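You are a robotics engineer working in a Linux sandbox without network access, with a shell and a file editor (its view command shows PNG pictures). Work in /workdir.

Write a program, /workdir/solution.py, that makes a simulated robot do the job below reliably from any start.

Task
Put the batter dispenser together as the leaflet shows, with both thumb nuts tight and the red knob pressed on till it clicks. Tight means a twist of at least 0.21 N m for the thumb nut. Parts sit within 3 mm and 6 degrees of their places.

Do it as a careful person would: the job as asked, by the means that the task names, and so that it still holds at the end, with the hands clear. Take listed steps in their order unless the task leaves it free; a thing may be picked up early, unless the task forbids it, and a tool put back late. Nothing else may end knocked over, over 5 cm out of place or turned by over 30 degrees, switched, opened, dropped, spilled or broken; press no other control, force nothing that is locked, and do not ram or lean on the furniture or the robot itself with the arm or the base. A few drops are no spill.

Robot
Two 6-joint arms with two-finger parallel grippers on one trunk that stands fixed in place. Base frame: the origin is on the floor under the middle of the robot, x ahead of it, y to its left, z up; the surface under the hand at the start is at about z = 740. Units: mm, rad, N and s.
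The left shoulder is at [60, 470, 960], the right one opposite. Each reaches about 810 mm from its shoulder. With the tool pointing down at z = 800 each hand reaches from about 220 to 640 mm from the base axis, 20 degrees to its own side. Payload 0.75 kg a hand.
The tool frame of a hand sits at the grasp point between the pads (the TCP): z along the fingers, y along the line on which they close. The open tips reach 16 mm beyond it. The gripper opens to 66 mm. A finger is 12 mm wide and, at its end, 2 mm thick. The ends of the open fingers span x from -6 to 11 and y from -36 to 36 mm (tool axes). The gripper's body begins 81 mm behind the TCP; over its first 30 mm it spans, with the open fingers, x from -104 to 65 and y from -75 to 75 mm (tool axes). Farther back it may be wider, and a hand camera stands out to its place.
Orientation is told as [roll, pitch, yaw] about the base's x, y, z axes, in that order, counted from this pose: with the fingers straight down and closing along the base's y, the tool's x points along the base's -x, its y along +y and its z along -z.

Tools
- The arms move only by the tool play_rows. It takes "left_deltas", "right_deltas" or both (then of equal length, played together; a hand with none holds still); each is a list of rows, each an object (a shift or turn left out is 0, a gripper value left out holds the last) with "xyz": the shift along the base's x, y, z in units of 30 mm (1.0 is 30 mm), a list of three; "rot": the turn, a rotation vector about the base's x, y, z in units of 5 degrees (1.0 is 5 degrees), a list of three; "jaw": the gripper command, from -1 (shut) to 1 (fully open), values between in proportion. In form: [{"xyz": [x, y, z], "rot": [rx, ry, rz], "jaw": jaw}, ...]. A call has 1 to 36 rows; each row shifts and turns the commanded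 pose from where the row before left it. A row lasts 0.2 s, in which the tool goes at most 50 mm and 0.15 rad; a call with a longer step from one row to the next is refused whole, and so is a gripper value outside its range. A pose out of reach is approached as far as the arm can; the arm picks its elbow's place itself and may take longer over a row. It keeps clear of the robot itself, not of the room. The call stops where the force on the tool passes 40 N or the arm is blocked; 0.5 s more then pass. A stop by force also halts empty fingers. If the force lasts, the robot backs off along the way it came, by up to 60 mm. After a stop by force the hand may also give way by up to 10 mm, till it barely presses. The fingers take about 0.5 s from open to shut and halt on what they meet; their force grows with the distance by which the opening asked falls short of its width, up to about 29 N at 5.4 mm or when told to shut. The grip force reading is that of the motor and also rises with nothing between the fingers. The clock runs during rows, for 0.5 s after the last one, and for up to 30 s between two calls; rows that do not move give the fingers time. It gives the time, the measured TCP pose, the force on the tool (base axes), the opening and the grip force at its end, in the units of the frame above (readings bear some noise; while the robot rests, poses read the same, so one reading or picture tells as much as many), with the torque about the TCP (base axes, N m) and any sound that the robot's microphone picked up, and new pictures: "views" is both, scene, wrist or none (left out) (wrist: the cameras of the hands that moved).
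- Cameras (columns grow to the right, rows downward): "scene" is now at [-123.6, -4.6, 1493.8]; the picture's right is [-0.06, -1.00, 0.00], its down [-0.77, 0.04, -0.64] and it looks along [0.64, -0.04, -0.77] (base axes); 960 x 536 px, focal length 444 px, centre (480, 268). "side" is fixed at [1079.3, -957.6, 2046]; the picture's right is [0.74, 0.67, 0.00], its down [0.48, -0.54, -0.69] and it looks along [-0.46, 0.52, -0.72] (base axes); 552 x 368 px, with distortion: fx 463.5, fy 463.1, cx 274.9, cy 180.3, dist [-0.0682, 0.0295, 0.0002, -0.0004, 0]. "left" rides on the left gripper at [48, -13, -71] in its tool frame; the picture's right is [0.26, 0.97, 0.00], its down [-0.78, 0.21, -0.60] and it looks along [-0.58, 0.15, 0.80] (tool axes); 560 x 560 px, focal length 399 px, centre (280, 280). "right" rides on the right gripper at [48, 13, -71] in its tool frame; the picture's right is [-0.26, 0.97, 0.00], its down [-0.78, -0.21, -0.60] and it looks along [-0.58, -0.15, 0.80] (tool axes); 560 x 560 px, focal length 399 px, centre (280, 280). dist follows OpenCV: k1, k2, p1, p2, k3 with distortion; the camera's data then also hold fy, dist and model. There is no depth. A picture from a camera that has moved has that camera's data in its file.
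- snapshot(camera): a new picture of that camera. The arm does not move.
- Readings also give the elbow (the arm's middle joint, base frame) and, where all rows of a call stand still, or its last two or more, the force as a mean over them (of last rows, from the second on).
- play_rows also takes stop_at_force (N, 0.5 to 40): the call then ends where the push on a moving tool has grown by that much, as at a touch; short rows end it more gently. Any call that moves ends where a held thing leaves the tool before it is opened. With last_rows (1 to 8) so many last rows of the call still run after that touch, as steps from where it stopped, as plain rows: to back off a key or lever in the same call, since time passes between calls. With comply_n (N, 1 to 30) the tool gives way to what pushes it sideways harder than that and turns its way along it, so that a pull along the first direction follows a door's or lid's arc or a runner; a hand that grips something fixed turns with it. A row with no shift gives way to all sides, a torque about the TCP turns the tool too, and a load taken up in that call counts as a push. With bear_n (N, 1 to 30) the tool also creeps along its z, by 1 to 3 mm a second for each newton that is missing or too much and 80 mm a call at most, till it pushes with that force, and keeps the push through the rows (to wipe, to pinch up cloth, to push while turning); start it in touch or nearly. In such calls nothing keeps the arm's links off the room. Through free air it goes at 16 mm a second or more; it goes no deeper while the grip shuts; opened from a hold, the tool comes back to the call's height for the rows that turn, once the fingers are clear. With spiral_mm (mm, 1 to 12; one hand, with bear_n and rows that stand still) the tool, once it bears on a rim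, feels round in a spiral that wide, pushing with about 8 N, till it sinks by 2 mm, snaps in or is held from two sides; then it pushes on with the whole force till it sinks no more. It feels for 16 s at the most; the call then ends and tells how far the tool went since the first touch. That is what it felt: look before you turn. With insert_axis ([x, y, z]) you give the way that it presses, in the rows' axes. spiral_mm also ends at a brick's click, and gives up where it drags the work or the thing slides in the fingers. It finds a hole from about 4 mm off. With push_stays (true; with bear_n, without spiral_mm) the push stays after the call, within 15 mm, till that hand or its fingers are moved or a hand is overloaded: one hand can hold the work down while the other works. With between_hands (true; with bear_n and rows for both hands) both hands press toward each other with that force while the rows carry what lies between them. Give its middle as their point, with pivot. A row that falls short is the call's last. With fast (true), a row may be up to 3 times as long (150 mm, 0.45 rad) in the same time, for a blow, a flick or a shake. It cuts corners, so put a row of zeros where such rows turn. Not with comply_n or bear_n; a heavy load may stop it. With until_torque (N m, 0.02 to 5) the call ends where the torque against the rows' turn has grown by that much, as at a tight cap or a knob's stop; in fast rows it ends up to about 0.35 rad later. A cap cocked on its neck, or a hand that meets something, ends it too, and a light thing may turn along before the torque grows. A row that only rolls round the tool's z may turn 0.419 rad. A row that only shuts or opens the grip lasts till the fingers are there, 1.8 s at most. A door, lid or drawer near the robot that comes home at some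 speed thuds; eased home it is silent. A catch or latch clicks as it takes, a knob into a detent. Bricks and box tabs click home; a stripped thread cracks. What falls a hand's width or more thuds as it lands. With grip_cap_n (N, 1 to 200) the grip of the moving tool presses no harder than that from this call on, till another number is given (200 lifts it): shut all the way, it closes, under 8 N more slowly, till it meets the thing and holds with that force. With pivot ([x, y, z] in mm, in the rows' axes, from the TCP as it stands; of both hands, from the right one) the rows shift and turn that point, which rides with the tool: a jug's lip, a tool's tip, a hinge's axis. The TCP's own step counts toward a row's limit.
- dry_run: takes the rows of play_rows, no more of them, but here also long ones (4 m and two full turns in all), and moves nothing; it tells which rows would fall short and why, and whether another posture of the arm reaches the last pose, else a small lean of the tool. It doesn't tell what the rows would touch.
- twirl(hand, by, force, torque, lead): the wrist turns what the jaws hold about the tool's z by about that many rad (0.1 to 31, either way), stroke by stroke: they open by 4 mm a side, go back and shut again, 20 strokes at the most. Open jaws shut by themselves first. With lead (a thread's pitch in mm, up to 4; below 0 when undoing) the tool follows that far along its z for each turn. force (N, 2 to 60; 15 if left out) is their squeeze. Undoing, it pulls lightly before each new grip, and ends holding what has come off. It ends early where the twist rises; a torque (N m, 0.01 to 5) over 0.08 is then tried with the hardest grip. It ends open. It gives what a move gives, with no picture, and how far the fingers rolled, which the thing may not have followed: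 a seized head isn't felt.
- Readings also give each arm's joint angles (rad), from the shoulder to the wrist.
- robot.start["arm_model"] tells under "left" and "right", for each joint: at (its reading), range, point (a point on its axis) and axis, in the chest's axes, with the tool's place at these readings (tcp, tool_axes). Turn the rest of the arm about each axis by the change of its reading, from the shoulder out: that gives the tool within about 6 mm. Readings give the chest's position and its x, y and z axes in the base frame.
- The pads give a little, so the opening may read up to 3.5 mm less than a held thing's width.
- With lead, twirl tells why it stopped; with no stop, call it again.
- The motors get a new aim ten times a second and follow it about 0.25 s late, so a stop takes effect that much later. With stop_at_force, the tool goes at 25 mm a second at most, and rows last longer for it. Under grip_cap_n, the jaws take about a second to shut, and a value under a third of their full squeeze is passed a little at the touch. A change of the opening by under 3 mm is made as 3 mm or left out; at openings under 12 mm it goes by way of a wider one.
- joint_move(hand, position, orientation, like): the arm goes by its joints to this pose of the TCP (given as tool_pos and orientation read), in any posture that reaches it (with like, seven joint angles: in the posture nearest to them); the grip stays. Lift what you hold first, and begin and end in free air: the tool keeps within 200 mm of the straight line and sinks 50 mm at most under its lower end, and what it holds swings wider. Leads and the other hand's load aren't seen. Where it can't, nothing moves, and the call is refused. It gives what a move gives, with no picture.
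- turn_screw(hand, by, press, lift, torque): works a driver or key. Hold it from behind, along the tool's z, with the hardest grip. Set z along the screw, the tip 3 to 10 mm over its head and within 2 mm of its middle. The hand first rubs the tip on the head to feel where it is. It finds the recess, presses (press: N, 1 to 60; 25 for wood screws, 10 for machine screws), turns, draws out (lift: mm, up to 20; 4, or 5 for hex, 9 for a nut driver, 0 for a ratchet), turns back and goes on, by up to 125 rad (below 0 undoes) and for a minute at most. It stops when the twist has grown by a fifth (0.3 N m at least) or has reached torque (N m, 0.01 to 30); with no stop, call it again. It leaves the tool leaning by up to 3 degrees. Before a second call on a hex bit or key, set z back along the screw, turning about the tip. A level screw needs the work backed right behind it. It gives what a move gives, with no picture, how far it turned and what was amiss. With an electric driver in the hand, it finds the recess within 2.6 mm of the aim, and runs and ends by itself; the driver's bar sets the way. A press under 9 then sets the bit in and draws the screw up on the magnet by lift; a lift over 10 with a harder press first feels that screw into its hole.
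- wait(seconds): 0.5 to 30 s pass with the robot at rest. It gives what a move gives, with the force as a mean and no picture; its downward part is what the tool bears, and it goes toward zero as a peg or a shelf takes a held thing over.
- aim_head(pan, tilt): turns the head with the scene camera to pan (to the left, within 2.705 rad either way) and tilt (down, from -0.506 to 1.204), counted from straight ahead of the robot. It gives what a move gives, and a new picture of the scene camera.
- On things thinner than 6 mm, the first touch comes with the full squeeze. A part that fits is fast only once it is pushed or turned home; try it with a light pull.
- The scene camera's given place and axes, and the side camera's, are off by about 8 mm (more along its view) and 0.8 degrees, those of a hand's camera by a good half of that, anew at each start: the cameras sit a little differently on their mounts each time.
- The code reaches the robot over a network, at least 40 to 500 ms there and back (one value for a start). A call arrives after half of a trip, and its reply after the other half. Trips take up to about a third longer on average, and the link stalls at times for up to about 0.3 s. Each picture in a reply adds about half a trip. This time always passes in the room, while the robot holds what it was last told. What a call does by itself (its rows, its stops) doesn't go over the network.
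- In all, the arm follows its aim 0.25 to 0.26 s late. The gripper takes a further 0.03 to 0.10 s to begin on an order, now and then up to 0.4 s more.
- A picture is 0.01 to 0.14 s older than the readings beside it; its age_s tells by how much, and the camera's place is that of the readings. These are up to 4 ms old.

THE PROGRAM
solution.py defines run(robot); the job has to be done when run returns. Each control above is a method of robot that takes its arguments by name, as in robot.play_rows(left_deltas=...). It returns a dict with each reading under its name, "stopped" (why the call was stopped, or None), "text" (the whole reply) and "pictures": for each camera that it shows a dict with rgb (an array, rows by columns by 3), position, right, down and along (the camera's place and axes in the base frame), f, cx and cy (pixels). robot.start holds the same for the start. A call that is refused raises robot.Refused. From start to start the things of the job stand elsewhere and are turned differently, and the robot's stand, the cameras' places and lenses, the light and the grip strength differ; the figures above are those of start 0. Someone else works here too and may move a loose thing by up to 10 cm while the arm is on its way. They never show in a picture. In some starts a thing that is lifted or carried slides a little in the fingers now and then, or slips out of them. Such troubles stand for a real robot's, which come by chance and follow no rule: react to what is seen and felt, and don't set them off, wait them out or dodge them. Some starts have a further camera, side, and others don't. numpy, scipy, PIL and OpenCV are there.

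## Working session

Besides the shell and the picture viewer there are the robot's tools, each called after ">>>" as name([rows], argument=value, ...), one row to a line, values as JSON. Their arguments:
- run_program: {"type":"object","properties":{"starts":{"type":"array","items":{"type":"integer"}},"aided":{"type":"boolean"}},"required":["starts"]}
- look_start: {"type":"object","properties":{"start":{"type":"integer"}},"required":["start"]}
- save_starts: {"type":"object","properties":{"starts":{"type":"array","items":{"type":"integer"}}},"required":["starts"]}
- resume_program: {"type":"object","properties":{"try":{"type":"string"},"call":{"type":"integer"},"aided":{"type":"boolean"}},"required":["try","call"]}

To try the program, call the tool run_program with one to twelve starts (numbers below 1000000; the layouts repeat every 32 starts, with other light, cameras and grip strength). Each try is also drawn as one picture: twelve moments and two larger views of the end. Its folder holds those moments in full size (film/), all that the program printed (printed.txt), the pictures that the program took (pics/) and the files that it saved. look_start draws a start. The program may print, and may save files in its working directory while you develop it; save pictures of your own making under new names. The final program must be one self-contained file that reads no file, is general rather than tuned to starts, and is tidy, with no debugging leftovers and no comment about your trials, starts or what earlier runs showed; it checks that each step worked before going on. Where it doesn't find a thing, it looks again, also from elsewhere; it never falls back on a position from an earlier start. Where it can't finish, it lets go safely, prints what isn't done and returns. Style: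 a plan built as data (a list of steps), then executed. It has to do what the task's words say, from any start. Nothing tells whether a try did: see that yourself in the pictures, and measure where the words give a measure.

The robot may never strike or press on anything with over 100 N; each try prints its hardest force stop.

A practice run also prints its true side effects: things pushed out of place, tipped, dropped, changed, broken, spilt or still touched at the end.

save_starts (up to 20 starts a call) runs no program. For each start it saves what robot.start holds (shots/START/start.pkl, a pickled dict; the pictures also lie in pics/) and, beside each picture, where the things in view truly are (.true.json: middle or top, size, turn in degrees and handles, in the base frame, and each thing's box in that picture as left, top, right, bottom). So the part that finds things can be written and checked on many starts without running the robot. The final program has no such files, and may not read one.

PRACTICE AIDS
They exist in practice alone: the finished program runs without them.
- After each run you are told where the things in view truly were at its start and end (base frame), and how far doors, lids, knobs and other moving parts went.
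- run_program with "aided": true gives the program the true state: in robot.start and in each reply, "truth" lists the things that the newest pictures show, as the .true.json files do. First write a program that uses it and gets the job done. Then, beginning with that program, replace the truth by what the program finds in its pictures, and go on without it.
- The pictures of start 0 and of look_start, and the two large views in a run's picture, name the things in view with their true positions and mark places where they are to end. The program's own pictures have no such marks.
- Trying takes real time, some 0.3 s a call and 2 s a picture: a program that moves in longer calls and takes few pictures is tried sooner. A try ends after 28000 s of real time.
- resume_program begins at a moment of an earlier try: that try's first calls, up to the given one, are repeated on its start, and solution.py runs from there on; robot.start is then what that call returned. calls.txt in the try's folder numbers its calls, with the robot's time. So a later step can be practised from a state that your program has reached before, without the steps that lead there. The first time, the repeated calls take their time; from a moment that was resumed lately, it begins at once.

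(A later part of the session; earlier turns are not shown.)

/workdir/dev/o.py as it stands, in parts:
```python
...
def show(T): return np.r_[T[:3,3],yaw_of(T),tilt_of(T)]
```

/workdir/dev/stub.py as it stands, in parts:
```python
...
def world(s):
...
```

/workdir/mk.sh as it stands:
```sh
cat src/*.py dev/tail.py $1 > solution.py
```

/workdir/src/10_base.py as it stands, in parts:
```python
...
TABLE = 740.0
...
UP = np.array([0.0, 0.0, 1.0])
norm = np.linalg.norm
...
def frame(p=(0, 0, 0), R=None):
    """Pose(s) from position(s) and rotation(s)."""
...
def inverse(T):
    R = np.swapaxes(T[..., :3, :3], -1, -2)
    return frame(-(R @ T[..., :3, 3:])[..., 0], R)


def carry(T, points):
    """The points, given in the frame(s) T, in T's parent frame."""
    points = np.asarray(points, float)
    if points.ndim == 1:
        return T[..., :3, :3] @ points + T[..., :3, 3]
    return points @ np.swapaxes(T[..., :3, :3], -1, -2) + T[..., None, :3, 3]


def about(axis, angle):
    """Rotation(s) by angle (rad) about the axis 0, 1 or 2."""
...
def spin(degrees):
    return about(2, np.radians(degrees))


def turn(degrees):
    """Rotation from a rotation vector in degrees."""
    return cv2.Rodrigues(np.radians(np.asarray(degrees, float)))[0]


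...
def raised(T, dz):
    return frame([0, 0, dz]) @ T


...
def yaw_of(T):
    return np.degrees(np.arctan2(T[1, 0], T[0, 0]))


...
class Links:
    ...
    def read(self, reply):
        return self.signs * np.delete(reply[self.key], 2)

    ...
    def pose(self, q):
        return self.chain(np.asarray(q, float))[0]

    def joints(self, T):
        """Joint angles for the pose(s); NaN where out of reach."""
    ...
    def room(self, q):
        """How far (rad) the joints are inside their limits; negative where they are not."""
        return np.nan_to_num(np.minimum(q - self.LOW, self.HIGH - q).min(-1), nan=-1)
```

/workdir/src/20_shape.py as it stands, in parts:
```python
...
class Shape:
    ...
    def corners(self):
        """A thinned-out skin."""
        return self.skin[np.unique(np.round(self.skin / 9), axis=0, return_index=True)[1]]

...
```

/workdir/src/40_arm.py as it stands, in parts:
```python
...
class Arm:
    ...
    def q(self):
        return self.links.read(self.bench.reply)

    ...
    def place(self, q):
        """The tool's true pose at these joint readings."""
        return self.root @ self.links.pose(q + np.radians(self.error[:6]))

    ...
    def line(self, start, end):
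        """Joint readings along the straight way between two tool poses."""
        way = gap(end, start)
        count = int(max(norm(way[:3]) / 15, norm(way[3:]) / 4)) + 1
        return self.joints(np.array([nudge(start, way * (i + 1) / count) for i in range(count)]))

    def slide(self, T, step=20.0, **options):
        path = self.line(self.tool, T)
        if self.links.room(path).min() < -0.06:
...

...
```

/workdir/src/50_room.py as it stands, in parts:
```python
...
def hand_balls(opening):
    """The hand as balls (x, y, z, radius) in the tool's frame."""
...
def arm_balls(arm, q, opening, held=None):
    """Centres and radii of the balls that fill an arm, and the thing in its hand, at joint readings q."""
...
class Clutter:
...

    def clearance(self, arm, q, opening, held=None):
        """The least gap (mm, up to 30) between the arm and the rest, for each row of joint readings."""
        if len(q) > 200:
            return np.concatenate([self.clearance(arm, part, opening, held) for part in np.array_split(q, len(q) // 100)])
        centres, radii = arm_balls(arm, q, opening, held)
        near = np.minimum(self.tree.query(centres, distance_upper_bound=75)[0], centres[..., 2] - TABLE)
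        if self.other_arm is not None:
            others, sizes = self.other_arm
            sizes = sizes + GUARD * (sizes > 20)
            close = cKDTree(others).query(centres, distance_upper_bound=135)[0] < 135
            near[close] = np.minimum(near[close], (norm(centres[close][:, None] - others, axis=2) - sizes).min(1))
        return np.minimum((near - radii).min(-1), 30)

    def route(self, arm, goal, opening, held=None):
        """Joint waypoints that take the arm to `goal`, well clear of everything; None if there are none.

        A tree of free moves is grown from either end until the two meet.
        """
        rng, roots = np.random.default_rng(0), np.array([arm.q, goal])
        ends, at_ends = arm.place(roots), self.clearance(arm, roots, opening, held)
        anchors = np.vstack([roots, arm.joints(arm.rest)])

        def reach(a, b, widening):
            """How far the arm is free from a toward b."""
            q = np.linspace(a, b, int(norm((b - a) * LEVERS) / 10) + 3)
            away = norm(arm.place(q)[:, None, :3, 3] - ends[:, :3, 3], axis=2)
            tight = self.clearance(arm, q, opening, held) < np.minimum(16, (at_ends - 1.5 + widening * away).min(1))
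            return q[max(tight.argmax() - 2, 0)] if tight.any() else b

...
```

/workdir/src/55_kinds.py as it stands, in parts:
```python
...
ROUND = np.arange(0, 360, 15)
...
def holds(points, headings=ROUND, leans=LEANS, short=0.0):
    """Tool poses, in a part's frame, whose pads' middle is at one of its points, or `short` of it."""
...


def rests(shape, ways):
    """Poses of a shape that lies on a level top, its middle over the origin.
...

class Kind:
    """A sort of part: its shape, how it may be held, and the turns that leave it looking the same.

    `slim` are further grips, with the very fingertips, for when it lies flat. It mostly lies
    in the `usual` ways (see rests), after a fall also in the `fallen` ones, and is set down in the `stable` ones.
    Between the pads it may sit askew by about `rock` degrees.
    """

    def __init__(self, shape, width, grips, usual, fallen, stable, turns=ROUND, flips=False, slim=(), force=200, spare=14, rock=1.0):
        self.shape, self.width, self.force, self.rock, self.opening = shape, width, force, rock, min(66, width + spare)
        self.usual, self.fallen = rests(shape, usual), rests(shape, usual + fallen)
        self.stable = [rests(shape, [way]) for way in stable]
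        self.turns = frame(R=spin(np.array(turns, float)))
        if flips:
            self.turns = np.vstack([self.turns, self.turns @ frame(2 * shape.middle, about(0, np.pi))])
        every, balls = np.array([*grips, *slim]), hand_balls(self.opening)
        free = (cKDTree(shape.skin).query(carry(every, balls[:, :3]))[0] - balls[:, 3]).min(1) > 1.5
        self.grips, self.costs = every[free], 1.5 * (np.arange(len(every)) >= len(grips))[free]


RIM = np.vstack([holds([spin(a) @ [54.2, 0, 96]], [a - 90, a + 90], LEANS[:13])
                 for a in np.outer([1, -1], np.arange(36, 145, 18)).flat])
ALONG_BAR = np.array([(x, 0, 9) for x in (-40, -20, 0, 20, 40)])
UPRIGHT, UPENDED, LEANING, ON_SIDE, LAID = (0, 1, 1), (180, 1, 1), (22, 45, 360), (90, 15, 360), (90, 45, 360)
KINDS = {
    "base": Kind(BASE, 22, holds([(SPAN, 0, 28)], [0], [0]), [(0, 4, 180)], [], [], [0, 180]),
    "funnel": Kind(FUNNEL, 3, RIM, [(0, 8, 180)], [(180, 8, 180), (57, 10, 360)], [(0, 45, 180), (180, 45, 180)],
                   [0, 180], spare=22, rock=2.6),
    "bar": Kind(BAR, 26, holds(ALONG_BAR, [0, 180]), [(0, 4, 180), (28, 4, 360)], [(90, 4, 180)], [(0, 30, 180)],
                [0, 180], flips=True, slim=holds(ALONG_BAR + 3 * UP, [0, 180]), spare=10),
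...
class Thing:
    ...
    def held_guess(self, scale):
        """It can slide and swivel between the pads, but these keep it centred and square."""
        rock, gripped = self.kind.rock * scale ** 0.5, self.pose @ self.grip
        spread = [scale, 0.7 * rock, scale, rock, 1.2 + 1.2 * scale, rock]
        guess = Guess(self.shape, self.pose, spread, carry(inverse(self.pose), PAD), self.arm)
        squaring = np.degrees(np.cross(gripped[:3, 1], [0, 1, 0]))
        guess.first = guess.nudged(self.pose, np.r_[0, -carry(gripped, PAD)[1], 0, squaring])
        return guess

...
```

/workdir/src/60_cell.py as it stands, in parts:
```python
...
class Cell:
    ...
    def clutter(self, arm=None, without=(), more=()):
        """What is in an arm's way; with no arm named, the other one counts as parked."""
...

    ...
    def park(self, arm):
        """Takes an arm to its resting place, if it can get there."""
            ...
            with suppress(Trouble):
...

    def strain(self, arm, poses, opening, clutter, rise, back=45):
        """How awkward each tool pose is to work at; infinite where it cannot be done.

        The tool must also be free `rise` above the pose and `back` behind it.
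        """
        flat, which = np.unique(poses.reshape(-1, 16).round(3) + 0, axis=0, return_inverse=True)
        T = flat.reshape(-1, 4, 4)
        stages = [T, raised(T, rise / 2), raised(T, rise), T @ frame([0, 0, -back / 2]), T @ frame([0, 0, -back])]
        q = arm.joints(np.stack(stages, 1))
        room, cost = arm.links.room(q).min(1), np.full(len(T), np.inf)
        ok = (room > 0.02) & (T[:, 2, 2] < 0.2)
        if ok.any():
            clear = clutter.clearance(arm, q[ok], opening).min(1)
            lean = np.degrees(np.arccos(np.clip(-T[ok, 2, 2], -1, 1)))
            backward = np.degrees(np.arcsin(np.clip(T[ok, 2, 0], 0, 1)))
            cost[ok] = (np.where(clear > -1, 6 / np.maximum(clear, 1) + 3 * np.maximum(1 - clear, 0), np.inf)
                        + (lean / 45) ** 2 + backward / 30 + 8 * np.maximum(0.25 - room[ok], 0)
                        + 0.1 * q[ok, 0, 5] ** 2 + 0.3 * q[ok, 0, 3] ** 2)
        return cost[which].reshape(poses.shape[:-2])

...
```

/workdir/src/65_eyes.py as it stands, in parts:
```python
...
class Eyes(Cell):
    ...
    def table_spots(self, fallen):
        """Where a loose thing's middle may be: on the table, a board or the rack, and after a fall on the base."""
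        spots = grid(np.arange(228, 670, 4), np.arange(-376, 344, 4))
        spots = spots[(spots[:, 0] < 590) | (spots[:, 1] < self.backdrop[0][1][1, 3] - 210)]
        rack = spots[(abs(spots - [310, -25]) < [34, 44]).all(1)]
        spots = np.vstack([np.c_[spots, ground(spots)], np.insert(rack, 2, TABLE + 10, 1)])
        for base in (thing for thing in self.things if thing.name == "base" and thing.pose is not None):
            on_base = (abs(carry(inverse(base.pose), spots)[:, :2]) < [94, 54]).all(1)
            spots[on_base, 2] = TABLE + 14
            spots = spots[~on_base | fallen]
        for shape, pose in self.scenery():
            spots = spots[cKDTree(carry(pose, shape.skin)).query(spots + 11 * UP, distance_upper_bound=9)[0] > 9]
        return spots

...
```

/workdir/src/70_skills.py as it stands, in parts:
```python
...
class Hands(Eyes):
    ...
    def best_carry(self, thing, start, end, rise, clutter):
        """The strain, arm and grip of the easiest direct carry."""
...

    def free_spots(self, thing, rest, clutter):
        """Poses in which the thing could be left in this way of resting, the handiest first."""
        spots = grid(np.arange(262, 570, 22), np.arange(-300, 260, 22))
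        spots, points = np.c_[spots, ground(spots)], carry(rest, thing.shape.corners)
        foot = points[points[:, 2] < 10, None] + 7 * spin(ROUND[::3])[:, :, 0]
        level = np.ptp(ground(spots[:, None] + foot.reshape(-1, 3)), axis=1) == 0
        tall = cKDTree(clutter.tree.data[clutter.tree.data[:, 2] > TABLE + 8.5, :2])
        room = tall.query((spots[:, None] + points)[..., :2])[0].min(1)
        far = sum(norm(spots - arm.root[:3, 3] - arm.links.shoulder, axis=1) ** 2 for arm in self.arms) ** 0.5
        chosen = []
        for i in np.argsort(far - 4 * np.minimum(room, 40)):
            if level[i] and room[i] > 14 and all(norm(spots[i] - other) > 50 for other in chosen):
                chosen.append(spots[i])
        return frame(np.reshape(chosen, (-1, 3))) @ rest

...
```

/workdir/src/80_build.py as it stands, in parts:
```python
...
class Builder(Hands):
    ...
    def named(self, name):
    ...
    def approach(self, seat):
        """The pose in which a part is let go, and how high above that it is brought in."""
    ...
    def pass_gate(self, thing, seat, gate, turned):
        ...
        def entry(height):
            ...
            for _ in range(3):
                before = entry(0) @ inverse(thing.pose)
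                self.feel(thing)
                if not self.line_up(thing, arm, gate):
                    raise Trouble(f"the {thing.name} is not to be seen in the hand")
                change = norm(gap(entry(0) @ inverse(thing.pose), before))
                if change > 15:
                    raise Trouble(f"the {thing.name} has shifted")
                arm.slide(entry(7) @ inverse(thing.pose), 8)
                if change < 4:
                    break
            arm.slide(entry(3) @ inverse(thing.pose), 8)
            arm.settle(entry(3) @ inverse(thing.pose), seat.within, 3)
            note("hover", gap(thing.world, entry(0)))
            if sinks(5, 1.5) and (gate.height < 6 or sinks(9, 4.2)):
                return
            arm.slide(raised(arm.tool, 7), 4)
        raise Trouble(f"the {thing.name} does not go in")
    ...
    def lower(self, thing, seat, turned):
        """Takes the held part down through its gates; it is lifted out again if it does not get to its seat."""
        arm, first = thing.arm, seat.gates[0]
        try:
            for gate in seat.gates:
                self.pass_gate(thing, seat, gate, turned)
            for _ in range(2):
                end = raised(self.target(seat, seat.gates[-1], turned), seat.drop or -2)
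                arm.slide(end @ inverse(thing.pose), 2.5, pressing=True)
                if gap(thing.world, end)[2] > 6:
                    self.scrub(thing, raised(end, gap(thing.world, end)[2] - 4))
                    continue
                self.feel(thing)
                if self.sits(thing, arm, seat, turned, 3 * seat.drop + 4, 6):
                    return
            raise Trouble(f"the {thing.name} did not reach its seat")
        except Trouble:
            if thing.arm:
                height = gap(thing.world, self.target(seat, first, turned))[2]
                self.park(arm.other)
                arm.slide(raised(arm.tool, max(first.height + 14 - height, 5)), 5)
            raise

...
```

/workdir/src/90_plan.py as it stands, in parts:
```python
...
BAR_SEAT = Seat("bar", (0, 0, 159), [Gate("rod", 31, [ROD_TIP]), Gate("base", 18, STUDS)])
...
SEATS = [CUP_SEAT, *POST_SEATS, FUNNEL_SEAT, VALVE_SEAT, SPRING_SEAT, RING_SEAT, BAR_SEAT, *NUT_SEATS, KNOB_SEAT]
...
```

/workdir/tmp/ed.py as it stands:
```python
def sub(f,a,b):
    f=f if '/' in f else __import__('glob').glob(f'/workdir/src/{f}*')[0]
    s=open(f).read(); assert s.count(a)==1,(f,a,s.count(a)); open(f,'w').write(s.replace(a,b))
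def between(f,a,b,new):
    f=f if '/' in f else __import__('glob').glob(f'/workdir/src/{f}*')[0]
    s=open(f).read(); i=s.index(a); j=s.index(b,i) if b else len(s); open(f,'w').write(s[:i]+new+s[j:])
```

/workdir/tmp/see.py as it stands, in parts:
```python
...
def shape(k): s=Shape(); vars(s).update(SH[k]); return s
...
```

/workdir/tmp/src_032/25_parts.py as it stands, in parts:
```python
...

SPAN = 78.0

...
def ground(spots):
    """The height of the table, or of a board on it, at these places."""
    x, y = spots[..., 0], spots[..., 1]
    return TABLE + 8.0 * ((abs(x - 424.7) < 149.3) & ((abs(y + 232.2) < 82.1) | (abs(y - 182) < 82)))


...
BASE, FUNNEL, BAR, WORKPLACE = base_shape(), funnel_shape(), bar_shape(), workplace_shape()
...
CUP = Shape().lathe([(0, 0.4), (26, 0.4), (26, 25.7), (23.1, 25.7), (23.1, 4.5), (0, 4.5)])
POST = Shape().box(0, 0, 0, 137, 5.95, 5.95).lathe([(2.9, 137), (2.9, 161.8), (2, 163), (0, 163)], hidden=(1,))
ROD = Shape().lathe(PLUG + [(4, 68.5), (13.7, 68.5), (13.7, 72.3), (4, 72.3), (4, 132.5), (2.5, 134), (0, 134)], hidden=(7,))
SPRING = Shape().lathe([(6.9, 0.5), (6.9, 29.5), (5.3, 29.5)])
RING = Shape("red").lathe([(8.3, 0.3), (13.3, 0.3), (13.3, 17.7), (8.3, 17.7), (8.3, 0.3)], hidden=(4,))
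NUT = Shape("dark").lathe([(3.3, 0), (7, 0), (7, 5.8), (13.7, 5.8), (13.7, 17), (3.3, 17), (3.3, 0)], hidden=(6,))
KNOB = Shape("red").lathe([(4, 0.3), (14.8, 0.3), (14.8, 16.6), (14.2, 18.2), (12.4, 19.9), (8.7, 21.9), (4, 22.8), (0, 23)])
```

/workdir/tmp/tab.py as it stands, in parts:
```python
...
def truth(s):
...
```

```bash
cd /workdir; cat > tmp/x1.py <<'E'
exec(open('/workdir/tmp/ed.py').read())
between('50','''    def clearance(''','''    def route(''','''    def gaps(self, arm, q, opening, held=None):
        """The arm's least gaps (mm, up to 30) to the things and to the other arm, for each row of joint readings."""
        if len(q) > 200:
            return np.concatenate([self.gaps(arm, part, opening, held) for part in np.array_split(q, len(q) // 100)])
        centres, radii = arm_balls(arm, q, opening, held)
        near = np.full((2,) + centres.shape[:-1], np.inf)
        near[0] = np.minimum(self.tree.query(centres, distance_upper_bound=75)[0], centres[..., 2] - TABLE)
        if self.other_arm is not None:
            others, sizes = self.other_arm
            close = cKDTree(others).query(centres, distance_upper_bound=135)[0] < 135
            near[1, close] = (norm(centres[close][:, None] - others, axis=2) - sizes - GUARD * (sizes > 20)).min(1)
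        return np.minimum(np.moveaxis((near - radii).min(-1), 0, -1), 30)

    def clearance(self, arm, q, opening, held=None):
        return self.gaps(arm, q, opening, held).min(-1)

''')
sub('50','arm.place(roots), self.clearance(arm, roots, opening, held)','arm.place(roots), self.gaps(arm, roots, opening, held)')
sub('50','''            tight = self.clearance(arm, q, opening, held) < np.minimum(16, (at_ends - 1.5 + widening * away).min(1))
''','''            needed = np.minimum(16, (at_ends - 1.5 + widening * away[..., None]).min(1))
            tight = (self.gaps(arm, q, opening, held) < needed).any(1)
''')
sub('60','''    def strain(''','''    def make_way(self, arm, T):
        """Parks the other arm if the straight way to T passes close by it."""
        if self.clutter(arm).gaps(arm, arm.line(arm.tool, T), arm.opening + 12)[:, 1].min() < 10:
            self.park(arm.other)

    def strain(''')
sub('80','''                arm.slide(end @ inverse(thing.pose), 2.5, pressing=True)
''','''                self.make_way(arm, end @ inverse(thing.pose))
                arm.slide(end @ inverse(thing.pose), 2.5, pressing=True)
''')
sub('80','''                arm.slide(entry(7) @ inverse(thing.pose), 8)
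''','''                self.make_way(arm, entry(-5) @ inverse(thing.pose))
                arm.slide(entry(7) @ inverse(thing.pose), 8)
''')
E
python3 tmp/x1.py; cat > tmp/b.py <<'E'
import sys; S=[int(a) for a in sys.argv[1:]]; sys.argv=sys.argv[:1]; __name__='x'
exec(open('/workdir/dev/stub.py').read())
for s in S:
    c=world(s); b=c.named('bar'); cl=c.clutter(without=[b]); print(s,show(b.pose@frame(b.shape.middle)),b.pose[:3,2],'low',carry(b.pose,b.shape.skin)[:,2].min(),'base',show(c.named('base').pose))
    for a in c.arms:
        T=b.pose@b.kind.grips; q=a.joints(T); ok=(a.links.room(q)>0.02)&(T[:,2,2]<0.2); g=cl.clearance(a,q[ok],b.kind.opening)
        st=c.strain(a,T,b.kind.opening,cl,30); i=g.argmax(); ce,ra=arm_balls(a,q[ok][i],b.kind.opening); d=np.minimum(cl.tree.query(ce)[0],ce[:,2]-740)-ra; k=d.argmin()
        print('  ',a.name,ok.sum(),np.sort(g)[-3:],'strain',np.sort(st)[:3],'ball',k,ce[k],cl.tree.data[cl.tree.query(ce[k])[1]])
E
python3 tmp/b.py 0 11 14 18 19 25 29 26
```

```text
0 [335. -17. 751. -90.  37.] [0.6 0.  0.8] low 739.9818626588342 base [470.  -31.  740.1 127.    0. ]
   left 69 [-1.24 -1.07 -1.04] strain [inf inf inf] ball 1 [350.85  21.92 740.46] [336.  20. 740.]
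   right 88 [-0.41 -0.41 -0.41] strain [12.76 12.94 13.26] ball 17 [351.32 -13.63 741.09] [336.  10. 740.]
11 [336. -18. 751. -90.  35.] [0.57 0.   0.82] low 740.2668981502804 base [468.  -25.  740.1 -84.    0. ]
   left 100 [-0.17 -0.17 -0.17] strain [11.46 11.61 11.71] ball 0 [352.42  19.   741.33] [336.  20. 740.]
   right 66 [-0.24 -0.24 -0.24] strain [11.55 11.82 12.13] ball 17 [352.37 -35.74 741.26] [336. -60. 740.]
14 [282. -32. 750. -90.  30.] [-0.5  -0.    0.87] low 740.0358983848622 base [ 462.   -13.   740.1 -138.     0. ]
   left 60 [0.3 0.3 0.3] strain [8.72 8.73 8.76] ball 16 [264.8 -55.  741.8] [284.   -60.   743.33]
   right 30 [0.3 0.3 0.3] strain [8.68 9.15 9.61] ball 0 [264.8 -69.  741.8] [284.   -70.   743.33]
18 [287. -30. 753. -81.  19.] [-0.32 -0.05  0.95] low 744.9855396896596 base [403.  -28.  740.1 -88.    0. ]
   left 51 [0.28 0.46 0.54] strain [9.25 9.76  inf] ball 37 [204.4  -86.72 837.55] [180. -86. 835.]
   right 48 [-3.51 -0.37 -0.36] strain [10.98 10.98   inf] ball 36 [202.18 -80.63 841.16] [180. -86. 835.]
19 [283. -29. 752. -83.  19.] [-0.32 -0.04  0.95] low 743.9855396896596 base [432.  -34.  740.1 -87.    0. ]
   left 33 [-8.93 -8.63 -7.17] strain [inf inf inf] ball 32 [195.31 -64.37 839.14] [180. -70. 835.]
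   right 56 [-6.73 -5.69 -4.33] strain [inf inf inf] ball 41 [195.68 -22.18 823.13] [180. -22. 835.]
25 [335. -32. 752. -93.  27.] [ 0.45 -0.02  0.89] low 742.5340974066324 base [440.  -25.  740.1 -90.    0. ]
   left 106 [3.21 3.21 3.21] strain [2.78 2.95 2.96] ball 0 [354.52   4.03 744.71] [336.    10.   743.33]
   right 84 [3.13 3.21 3.21] strain [2.94 3.16 3.18] ball 0 [350.34 -75.86 744.71] [336.   -70.   743.33]
29 [343. -27. 749. -86.  27.] [0.45 0.03 0.89] low 739.5340974066324 base [440.  -25.  740.1 -90.    0. ]
   left 45 [-0.13 -0.13 -0.13] strain [10.93 11.38 11.67] ball 1 [357.68  13.04 741.37] [336.    13.33 740.  ]
   right 140 [0.21 0.21 0.21] strain [8.83 9.06 9.19] ball 0 [359.38  -8.81 741.71] [385.8   -9.27 740.1 ]
26 [352. -21. 744. -81.   0.] [0. 0. 1.] low 740.0 base [476.  -27.  740.1 -98.    0. ]
   left 63 [4. 4. 4.] strain [1.51 1.68 1.68] ball 0 [368.11  -1.24 745.5 ] [336.    10.   746.67]
   right 141 [4. 4. 4.] strain [1.54 1.54 1.54] ball 0 [374.36 -40.74 745.5 ] [336.   -60.   746.67]
```

```bash
cd /workdir; python3 dev/stub.py -v 0 | head -30; ls shots | head -40 | tr '\n' ' '; ls shots/19 shots/19/pics
```

```text
room cup 3.8 3.8
room post 0.9 0.9
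room post 0.5 0.5
room funnel 1.3 1.3
room rod 1.6 1.6
room spring 7.8 9.5
room ring 1.6 2.0
room bar 16.4 inf
room nut 2.0 2.3
room nut 2.6 3.0
room knob 3.0 3.2
carry cup left 3.8 [ 0.5  0.3 24.9] 30.0
carry post right 0.9 [  0.    1.  123.9] 20.0
carry post right 0.5 [  0.    2.6 123.6] 10.0
carry funnel left 1.3 [-31.   44.4 104.9] 20.0
carry rod right 1.6 [  0.5  -0.3 130.9] 30.0
carry spring right 9.5 [ 0.   7.4 28.4] 50.0
carry ring right 2.0 [ 0.7 -0.7 20.9] 20.0
carry bar left inf [-31.8   0.   12.6] 40.0
0 | 60s | spring:r10 | bar:linf | !!lay the bar over the rod and the studs: the bar cannot be reached
0 1 10 11 12 13 14 15 16 17 18 19 2 20 21 22 23 24 25 26 27 28 29 3 30 31 4 5 6 7 8 9 shots/19:
pics
start.pkl

shots/19/pics:
000_left.json
000_left.png
000_left.true.json
000_right.json
000_right.png
000_right.true.json
000_scene.json
000_scene.png
000_scene.true.json
000_side.json
000_side.png
000_side.true.json
```

View /workdir/start0/pics/000_side.png

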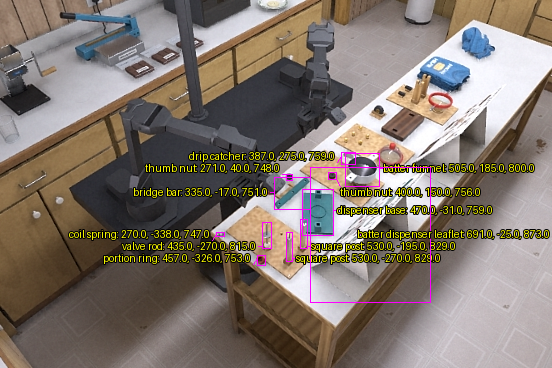

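View /workdir/start0/pics/000_scene.png

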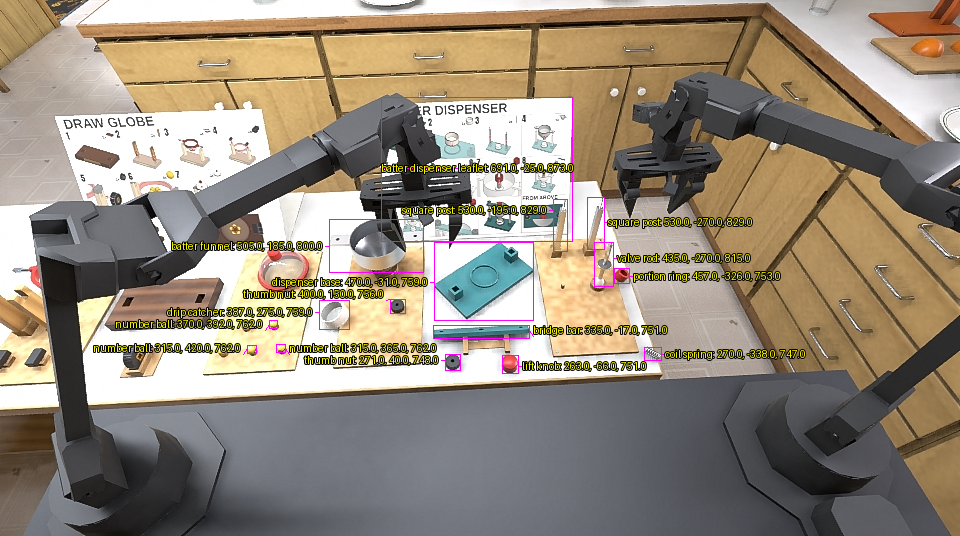

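```bash
cd /workdir; cat > tmp/b2.py <<'E'
import sys; S=[int(a) for a in sys.argv[1:]]; sys.argv=sys.argv[:1]; __name__='x'
exec(open('/workdir/dev/stub.py').read())
for s in S:
    c=world(s); b=c.named('bar'); cl=c.clutter(without=[b]); base=c.named('base')
    built=[(KINDS[x.part].shape,base.pose@frame(x.at)) for x in SEATS[:7]]; then=c.clutter(without=[b],more=built); end,rise=c.approach(BAR_SEAT)
    print(s,'direct',c.best_carry(b,b.pose,end,rise,cl)[0],c.best_carry(b,b.pose,end,rise,then)[0])
    for rest in b.kind.stable[0]:
        sp=c.free_spots(b,rest,then); print(' rest',round(yaw_of(rest)),len(sp),[(x[:2,3].astype(int).tolist(),round(c.best_carry(b,b.pose,x,30,cl)[0]),round(min(99,c.best_carry(b,x,end,rise,then)[0]))) if c.best_carry(b,b.pose,x,30,cl)[0]<np.inf else '-' for x in sp[:6]])
E
python3 tmp/b2.py 0 19 14
```

```text
0 direct inf inf
 rest 0 1 [([328, -124], 17, 99)]
 rest 30 1 ['-']
 rest 60 0 []
 rest 90 0 []
 rest 120 0 []
 rest 150 0 []
19 direct inf inf
 rest 0 0 []
 rest 30 0 []
 rest 60 0 []
 rest 90 0 []
 rest 120 0 []
 rest 150 0 []
14 direct inf inf
 rest 0 3 [([262, -124], 12, 99), ([262, 74], 12, 99), ([328, 74], 12, 99)]
 rest 30 0 []
 rest 60 0 []
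 rest 90 0 []
 rest 120 0 []
 rest 150 1 [([284, 74], 12, 99)]
```

```bash
cd /workdir; python3 - <<'E'
import sys; sys.path.insert(0,'/workdir/tmp'); from tab import truth
import numpy as np
for s in range(32):
    T=truth(s); rod=[t for t in T if t['name']=='valve rod'][0]['centre']; d=np.array([rod[0]-435,rod[1]+270,0.])
    b=[t for t in T if t['name']=='bridge bar']; b=b and b[0]
    if b: print(s,(np.array(b['centre'])-d).round(),b['yaw'],b['tilt'],end=' | ')
E
cat > tmp/x1.py <<'E'
exec(open('/workdir/tmp/ed.py').read())
between('55','class Kind:','RIM =','''class Kind:
    """A sort of part: its shape, how it may be held, and the turns that leave it looking the same.

    `grips` are the good ones, those with the very fingertips, and those across its corners. It mostly lies
    in the `usual` ways (see rests), after a fall also in the `fallen` ones, and is set down in the `stable` ones.
    Between the pads it may sit askew by about `rock` degrees about the tool's x and z.
    """

    def __init__(self, shape, width, grips, usual, fallen, stable, turns=ROUND, flips=False, force=200, spare=14, rock=(1, 1)):
        self.shape, self.width, self.force, self.rock, self.opening = shape, width, force, rock, min(66, width + spare)
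        self.usual, self.fallen = rests(shape, usual), rests(shape, usual + fallen)
        self.stable = [rests(shape, [way]) for way in stable]
        self.turns = frame(R=spin(np.array(turns, float)))
        if flips:
            self.turns = np.vstack([self.turns, self.turns @ frame(2 * shape.middle, about(0, np.pi))])
        every, balls = np.vstack(grips), hand_balls(self.opening)
        free = (cKDTree(shape.skin).query(carry(every, balls[:, :3]))[0] - balls[:, 3]).min(1) > 1.5
        self.grips, self.costs = every[free], np.repeat([0, 1.5, 4][:len(grips)], [len(some) for some in grips])[free]


''')
between('55','ALONG_BAR =','KIT =','''ALONG_BAR = holds([(x, 0, 9) for x in (-40, -20, 0, 20, 40)], [0, 180])
ASKEW = np.vstack([frame(4 * UP, turn([roll, 0, 0])) @ raised(ALONG_BAR, -4) for roll in (-16, 16)])
UPRIGHT, UPENDED, LEANING, ON_SIDE, LAID = (0, 1, 1), (180, 1, 1), (22, 45, 360), (90, 15, 360), (90, 45, 360)
KINDS = {
    "base": Kind(BASE, 22, [holds([(SPAN, 0, 28)], [0], [0])], [(0, 4, 180)], [], [], [0, 180]),
    "funnel": Kind(FUNNEL, 3, [RIM], [(0, 8, 180)], [(180, 8, 180), (57, 10, 360)], [(0, 45, 180), (180, 45, 180)],
                   [0, 180], spare=22, rock=(2.6, 2.6)),
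    "bar": Kind(BAR, 26, [ALONG_BAR, raised(ALONG_BAR, 3), ASKEW], [(0, 4, 180), (28, 4, 360)], [(90, 4, 180)],
                [(0, 30, 180)], [0, 180], flips=True, spare=11, rock=(3.5, 1)),
    "post": Kind(POST, 12, [holds([75, 95, 115], ROUND[::6]), holds([75, 95], ROUND[::6], short=6)],
                 [(0, 30, 90)], [(90, 5, 360)], [LAID, (0, 45, 90)], ROUND[::6], rock=(0.6, 0.6)),
    "rod": Kind(ROD, 8, [holds([108, 122])], [UPRIGHT], [(87, 6, 360)], [(87, 45, 360)]),
    "cup": Kind(CUP, 52, [holds([16])], [UPRIGHT, (12, 45, 360)], [UPENDED, ON_SIDE], [UPRIGHT, LAID], force=14),
    "knob": Kind(KNOB, 30, [holds([12]), holds([12], short=4)],
                 [UPRIGHT, LEANING, UPENDED, ON_SIDE], [(150, 45, 360)], [UPRIGHT, LAID]),
    "ring": Kind(RING, 27, [holds([12]), holds([10], short=4)],
                 [UPRIGHT, LEANING, (90, 15, 180)], [], [UPRIGHT, LAID], flips=True),
    "nut": Kind(NUT, 27, [holds([12]), holds([12], short=4)],
                [UPRIGHT, (36, 30, 360), UPENDED, ON_SIDE], [(158, 45, 360)], [UPRIGHT, LAID]),
    "spring": Kind(SPRING, 15, [holds([20]), holds([17], short=5)],
                   [UPRIGHT, (90, 15, 180)], [(72, 20, 360)], [UPRIGHT, LAID], flips=True, force=14),
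}
''')
sub('55','''        rock, gripped = self.kind.rock * scale ** 0.5, self.pose @ self.grip
        spread = [scale, 0.7 * rock, scale, rock, 1.2 + 1.2 * scale, rock]
''','''        (roll, twist), gripped = np.multiply(self.kind.rock, scale ** 0.5), self.pose @ self.grip
        spread = [scale, 0.7 * twist, scale, roll, 1.2 + 1.2 * scale, twist]
''')
sub('25','''    return TABLE + 8.0 * ((abs(x - 424.7) < 149.3) & ((abs(y + 232.2) < 82.1) | (abs(y - 182) < 82)))''','''    return TABLE * (x > 226) + 8.0 * ((abs(x - 424.7) < 149.3) & ((abs(y + 232.2) < 82.1) | (abs(y - 182) < 82)))''')
sub('25','SPAN = 78.0','SPAN, RACK = 78.0, (310, -25, 750)')
sub('65','abs(spots - [310, -25])','abs(spots - RACK[:2])')
sub('65','np.insert(rack, 2, TABLE + 10, 1)','np.insert(rack, 2, RACK[2], 1)')
sub('70','''        chosen = []
''','''        chosen = [RACK] if thing.name == "bar" and abs(rest[1, 0]) > 0.99 else []
''')
sub('70','norm(spots[i] - other) > 50','norm(spots[i] - np.array(other)) > 50')
E
python3 tmp/x1.py; (python3 dev/stub.py 0 11 29 > tmp/st_a.txt 2>&1 &) ; python3 dev/stub.py 19 14 18 ; cat tmp/st_a.txt
```

```text
0 [335. -17. 751.] -90.0 37 | 1 [311. -28. 754.] -92.0 0 | 2 [310. -25. 754.] -90.0 0 | 3 [310. -25. 754.] -90.0 0 | 4 [326. -27. 754.] -89.0 0 | 5 [312. -17. 754.] -90.0 0 | 6 [321. -15. 754.] -84.0 0 | 7 [328. -23. 754.] -95.0 0 | 8 [310. -25. 754.] -90.0 0 | 9 [301. -22. 754.] -92.0 0 | 10 [305. -23. 754.] -94.0 0 | 11 [336. -18. 751.] -90.0 35 | 12 [315. -19. 754.] -89.0 0 | 13 [314. -19. 754.] -98.0 0 | 14 [282. -32. 750.] -90.0 30 | 15 [296. -18. 754.] -87.0 0 | 16 [276. -27. 744.] -91.0 0 | 17 [308. -21. 754.] -87.0 0 | 18 [287. -30. 753.] -81.0 19 | 19 [283. -29. 752.] -83.0 19 | 20 [326. -23. 754.] -74.0 0 | 21 [310. -18. 754.] -92.0 0 | 22 [292.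 -31. 754.] -88.0 0 | 23 [303. -17. 754.] -89.0 0 | 24 [321. -18. 754.] -97.0 0 | 25 [335. -32. 752.] -93.0 27 | 26 [352. -21. 744.] -81.0 0 | 27 [324. -25. 754.] -85.0 0 | 28 [310. -25. 754.] -90.0 0 | 29 [343. -27. 749.] -86.0 27 | 30 [310. -25. 754.] -90.0 0 | 31 [310. -25. 754.] -90.0 0 | 19 | 91s | views(cup,1,0) | bar:r6
14 | 106s | RELAY spring 4 t0 | RELAY ring 9 t0 | post:linf | RELAY post 30 t90 | post:l15 | RELAY post 12 t0 | rod:r6 | ring:l5 | bar:l8
18 | 78s | views(rod,2,0) | bar:l9
0 | 89s | spring:r10 | bar:r14 | RELAY bar 34 t0 | bar:l7
11 | 82s | post:r6 | views(post,2,0) | views(rod,2,0) | bar:r13 | RELAY bar 23 t0 | close(nd the studs:fetch>relay>pick>slide,-1) | close(ll it clicks:<module>>stand_clear>park>travel,-0)
```

```bash
cd /workdir; sh mk.sh; python3 -c "import solution" && python3 -m pyflakes solution.py 2>/dev/null | head; rm -rf runs/02* runs/01* runs/00*; df -h /workdir | tail -1; (while true; do free -m | awk 'NR==2{print $3}' >> tmp/mem.txt; sleep 30; done) > /dev/null 2>&1 &
```

```text
/dev/vda        252G  2.8G   79G   4% /
Traceback (most recent call last):
  File "<string>", line 1, in <module>
    import solution
  File "/workdir/solution.py", line 2003, in <module>
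    START=int(os.getcwd().split('start')[-1].split('_')[0])
ValueError: invalid literal for int() with base 10: '/workdir'
```

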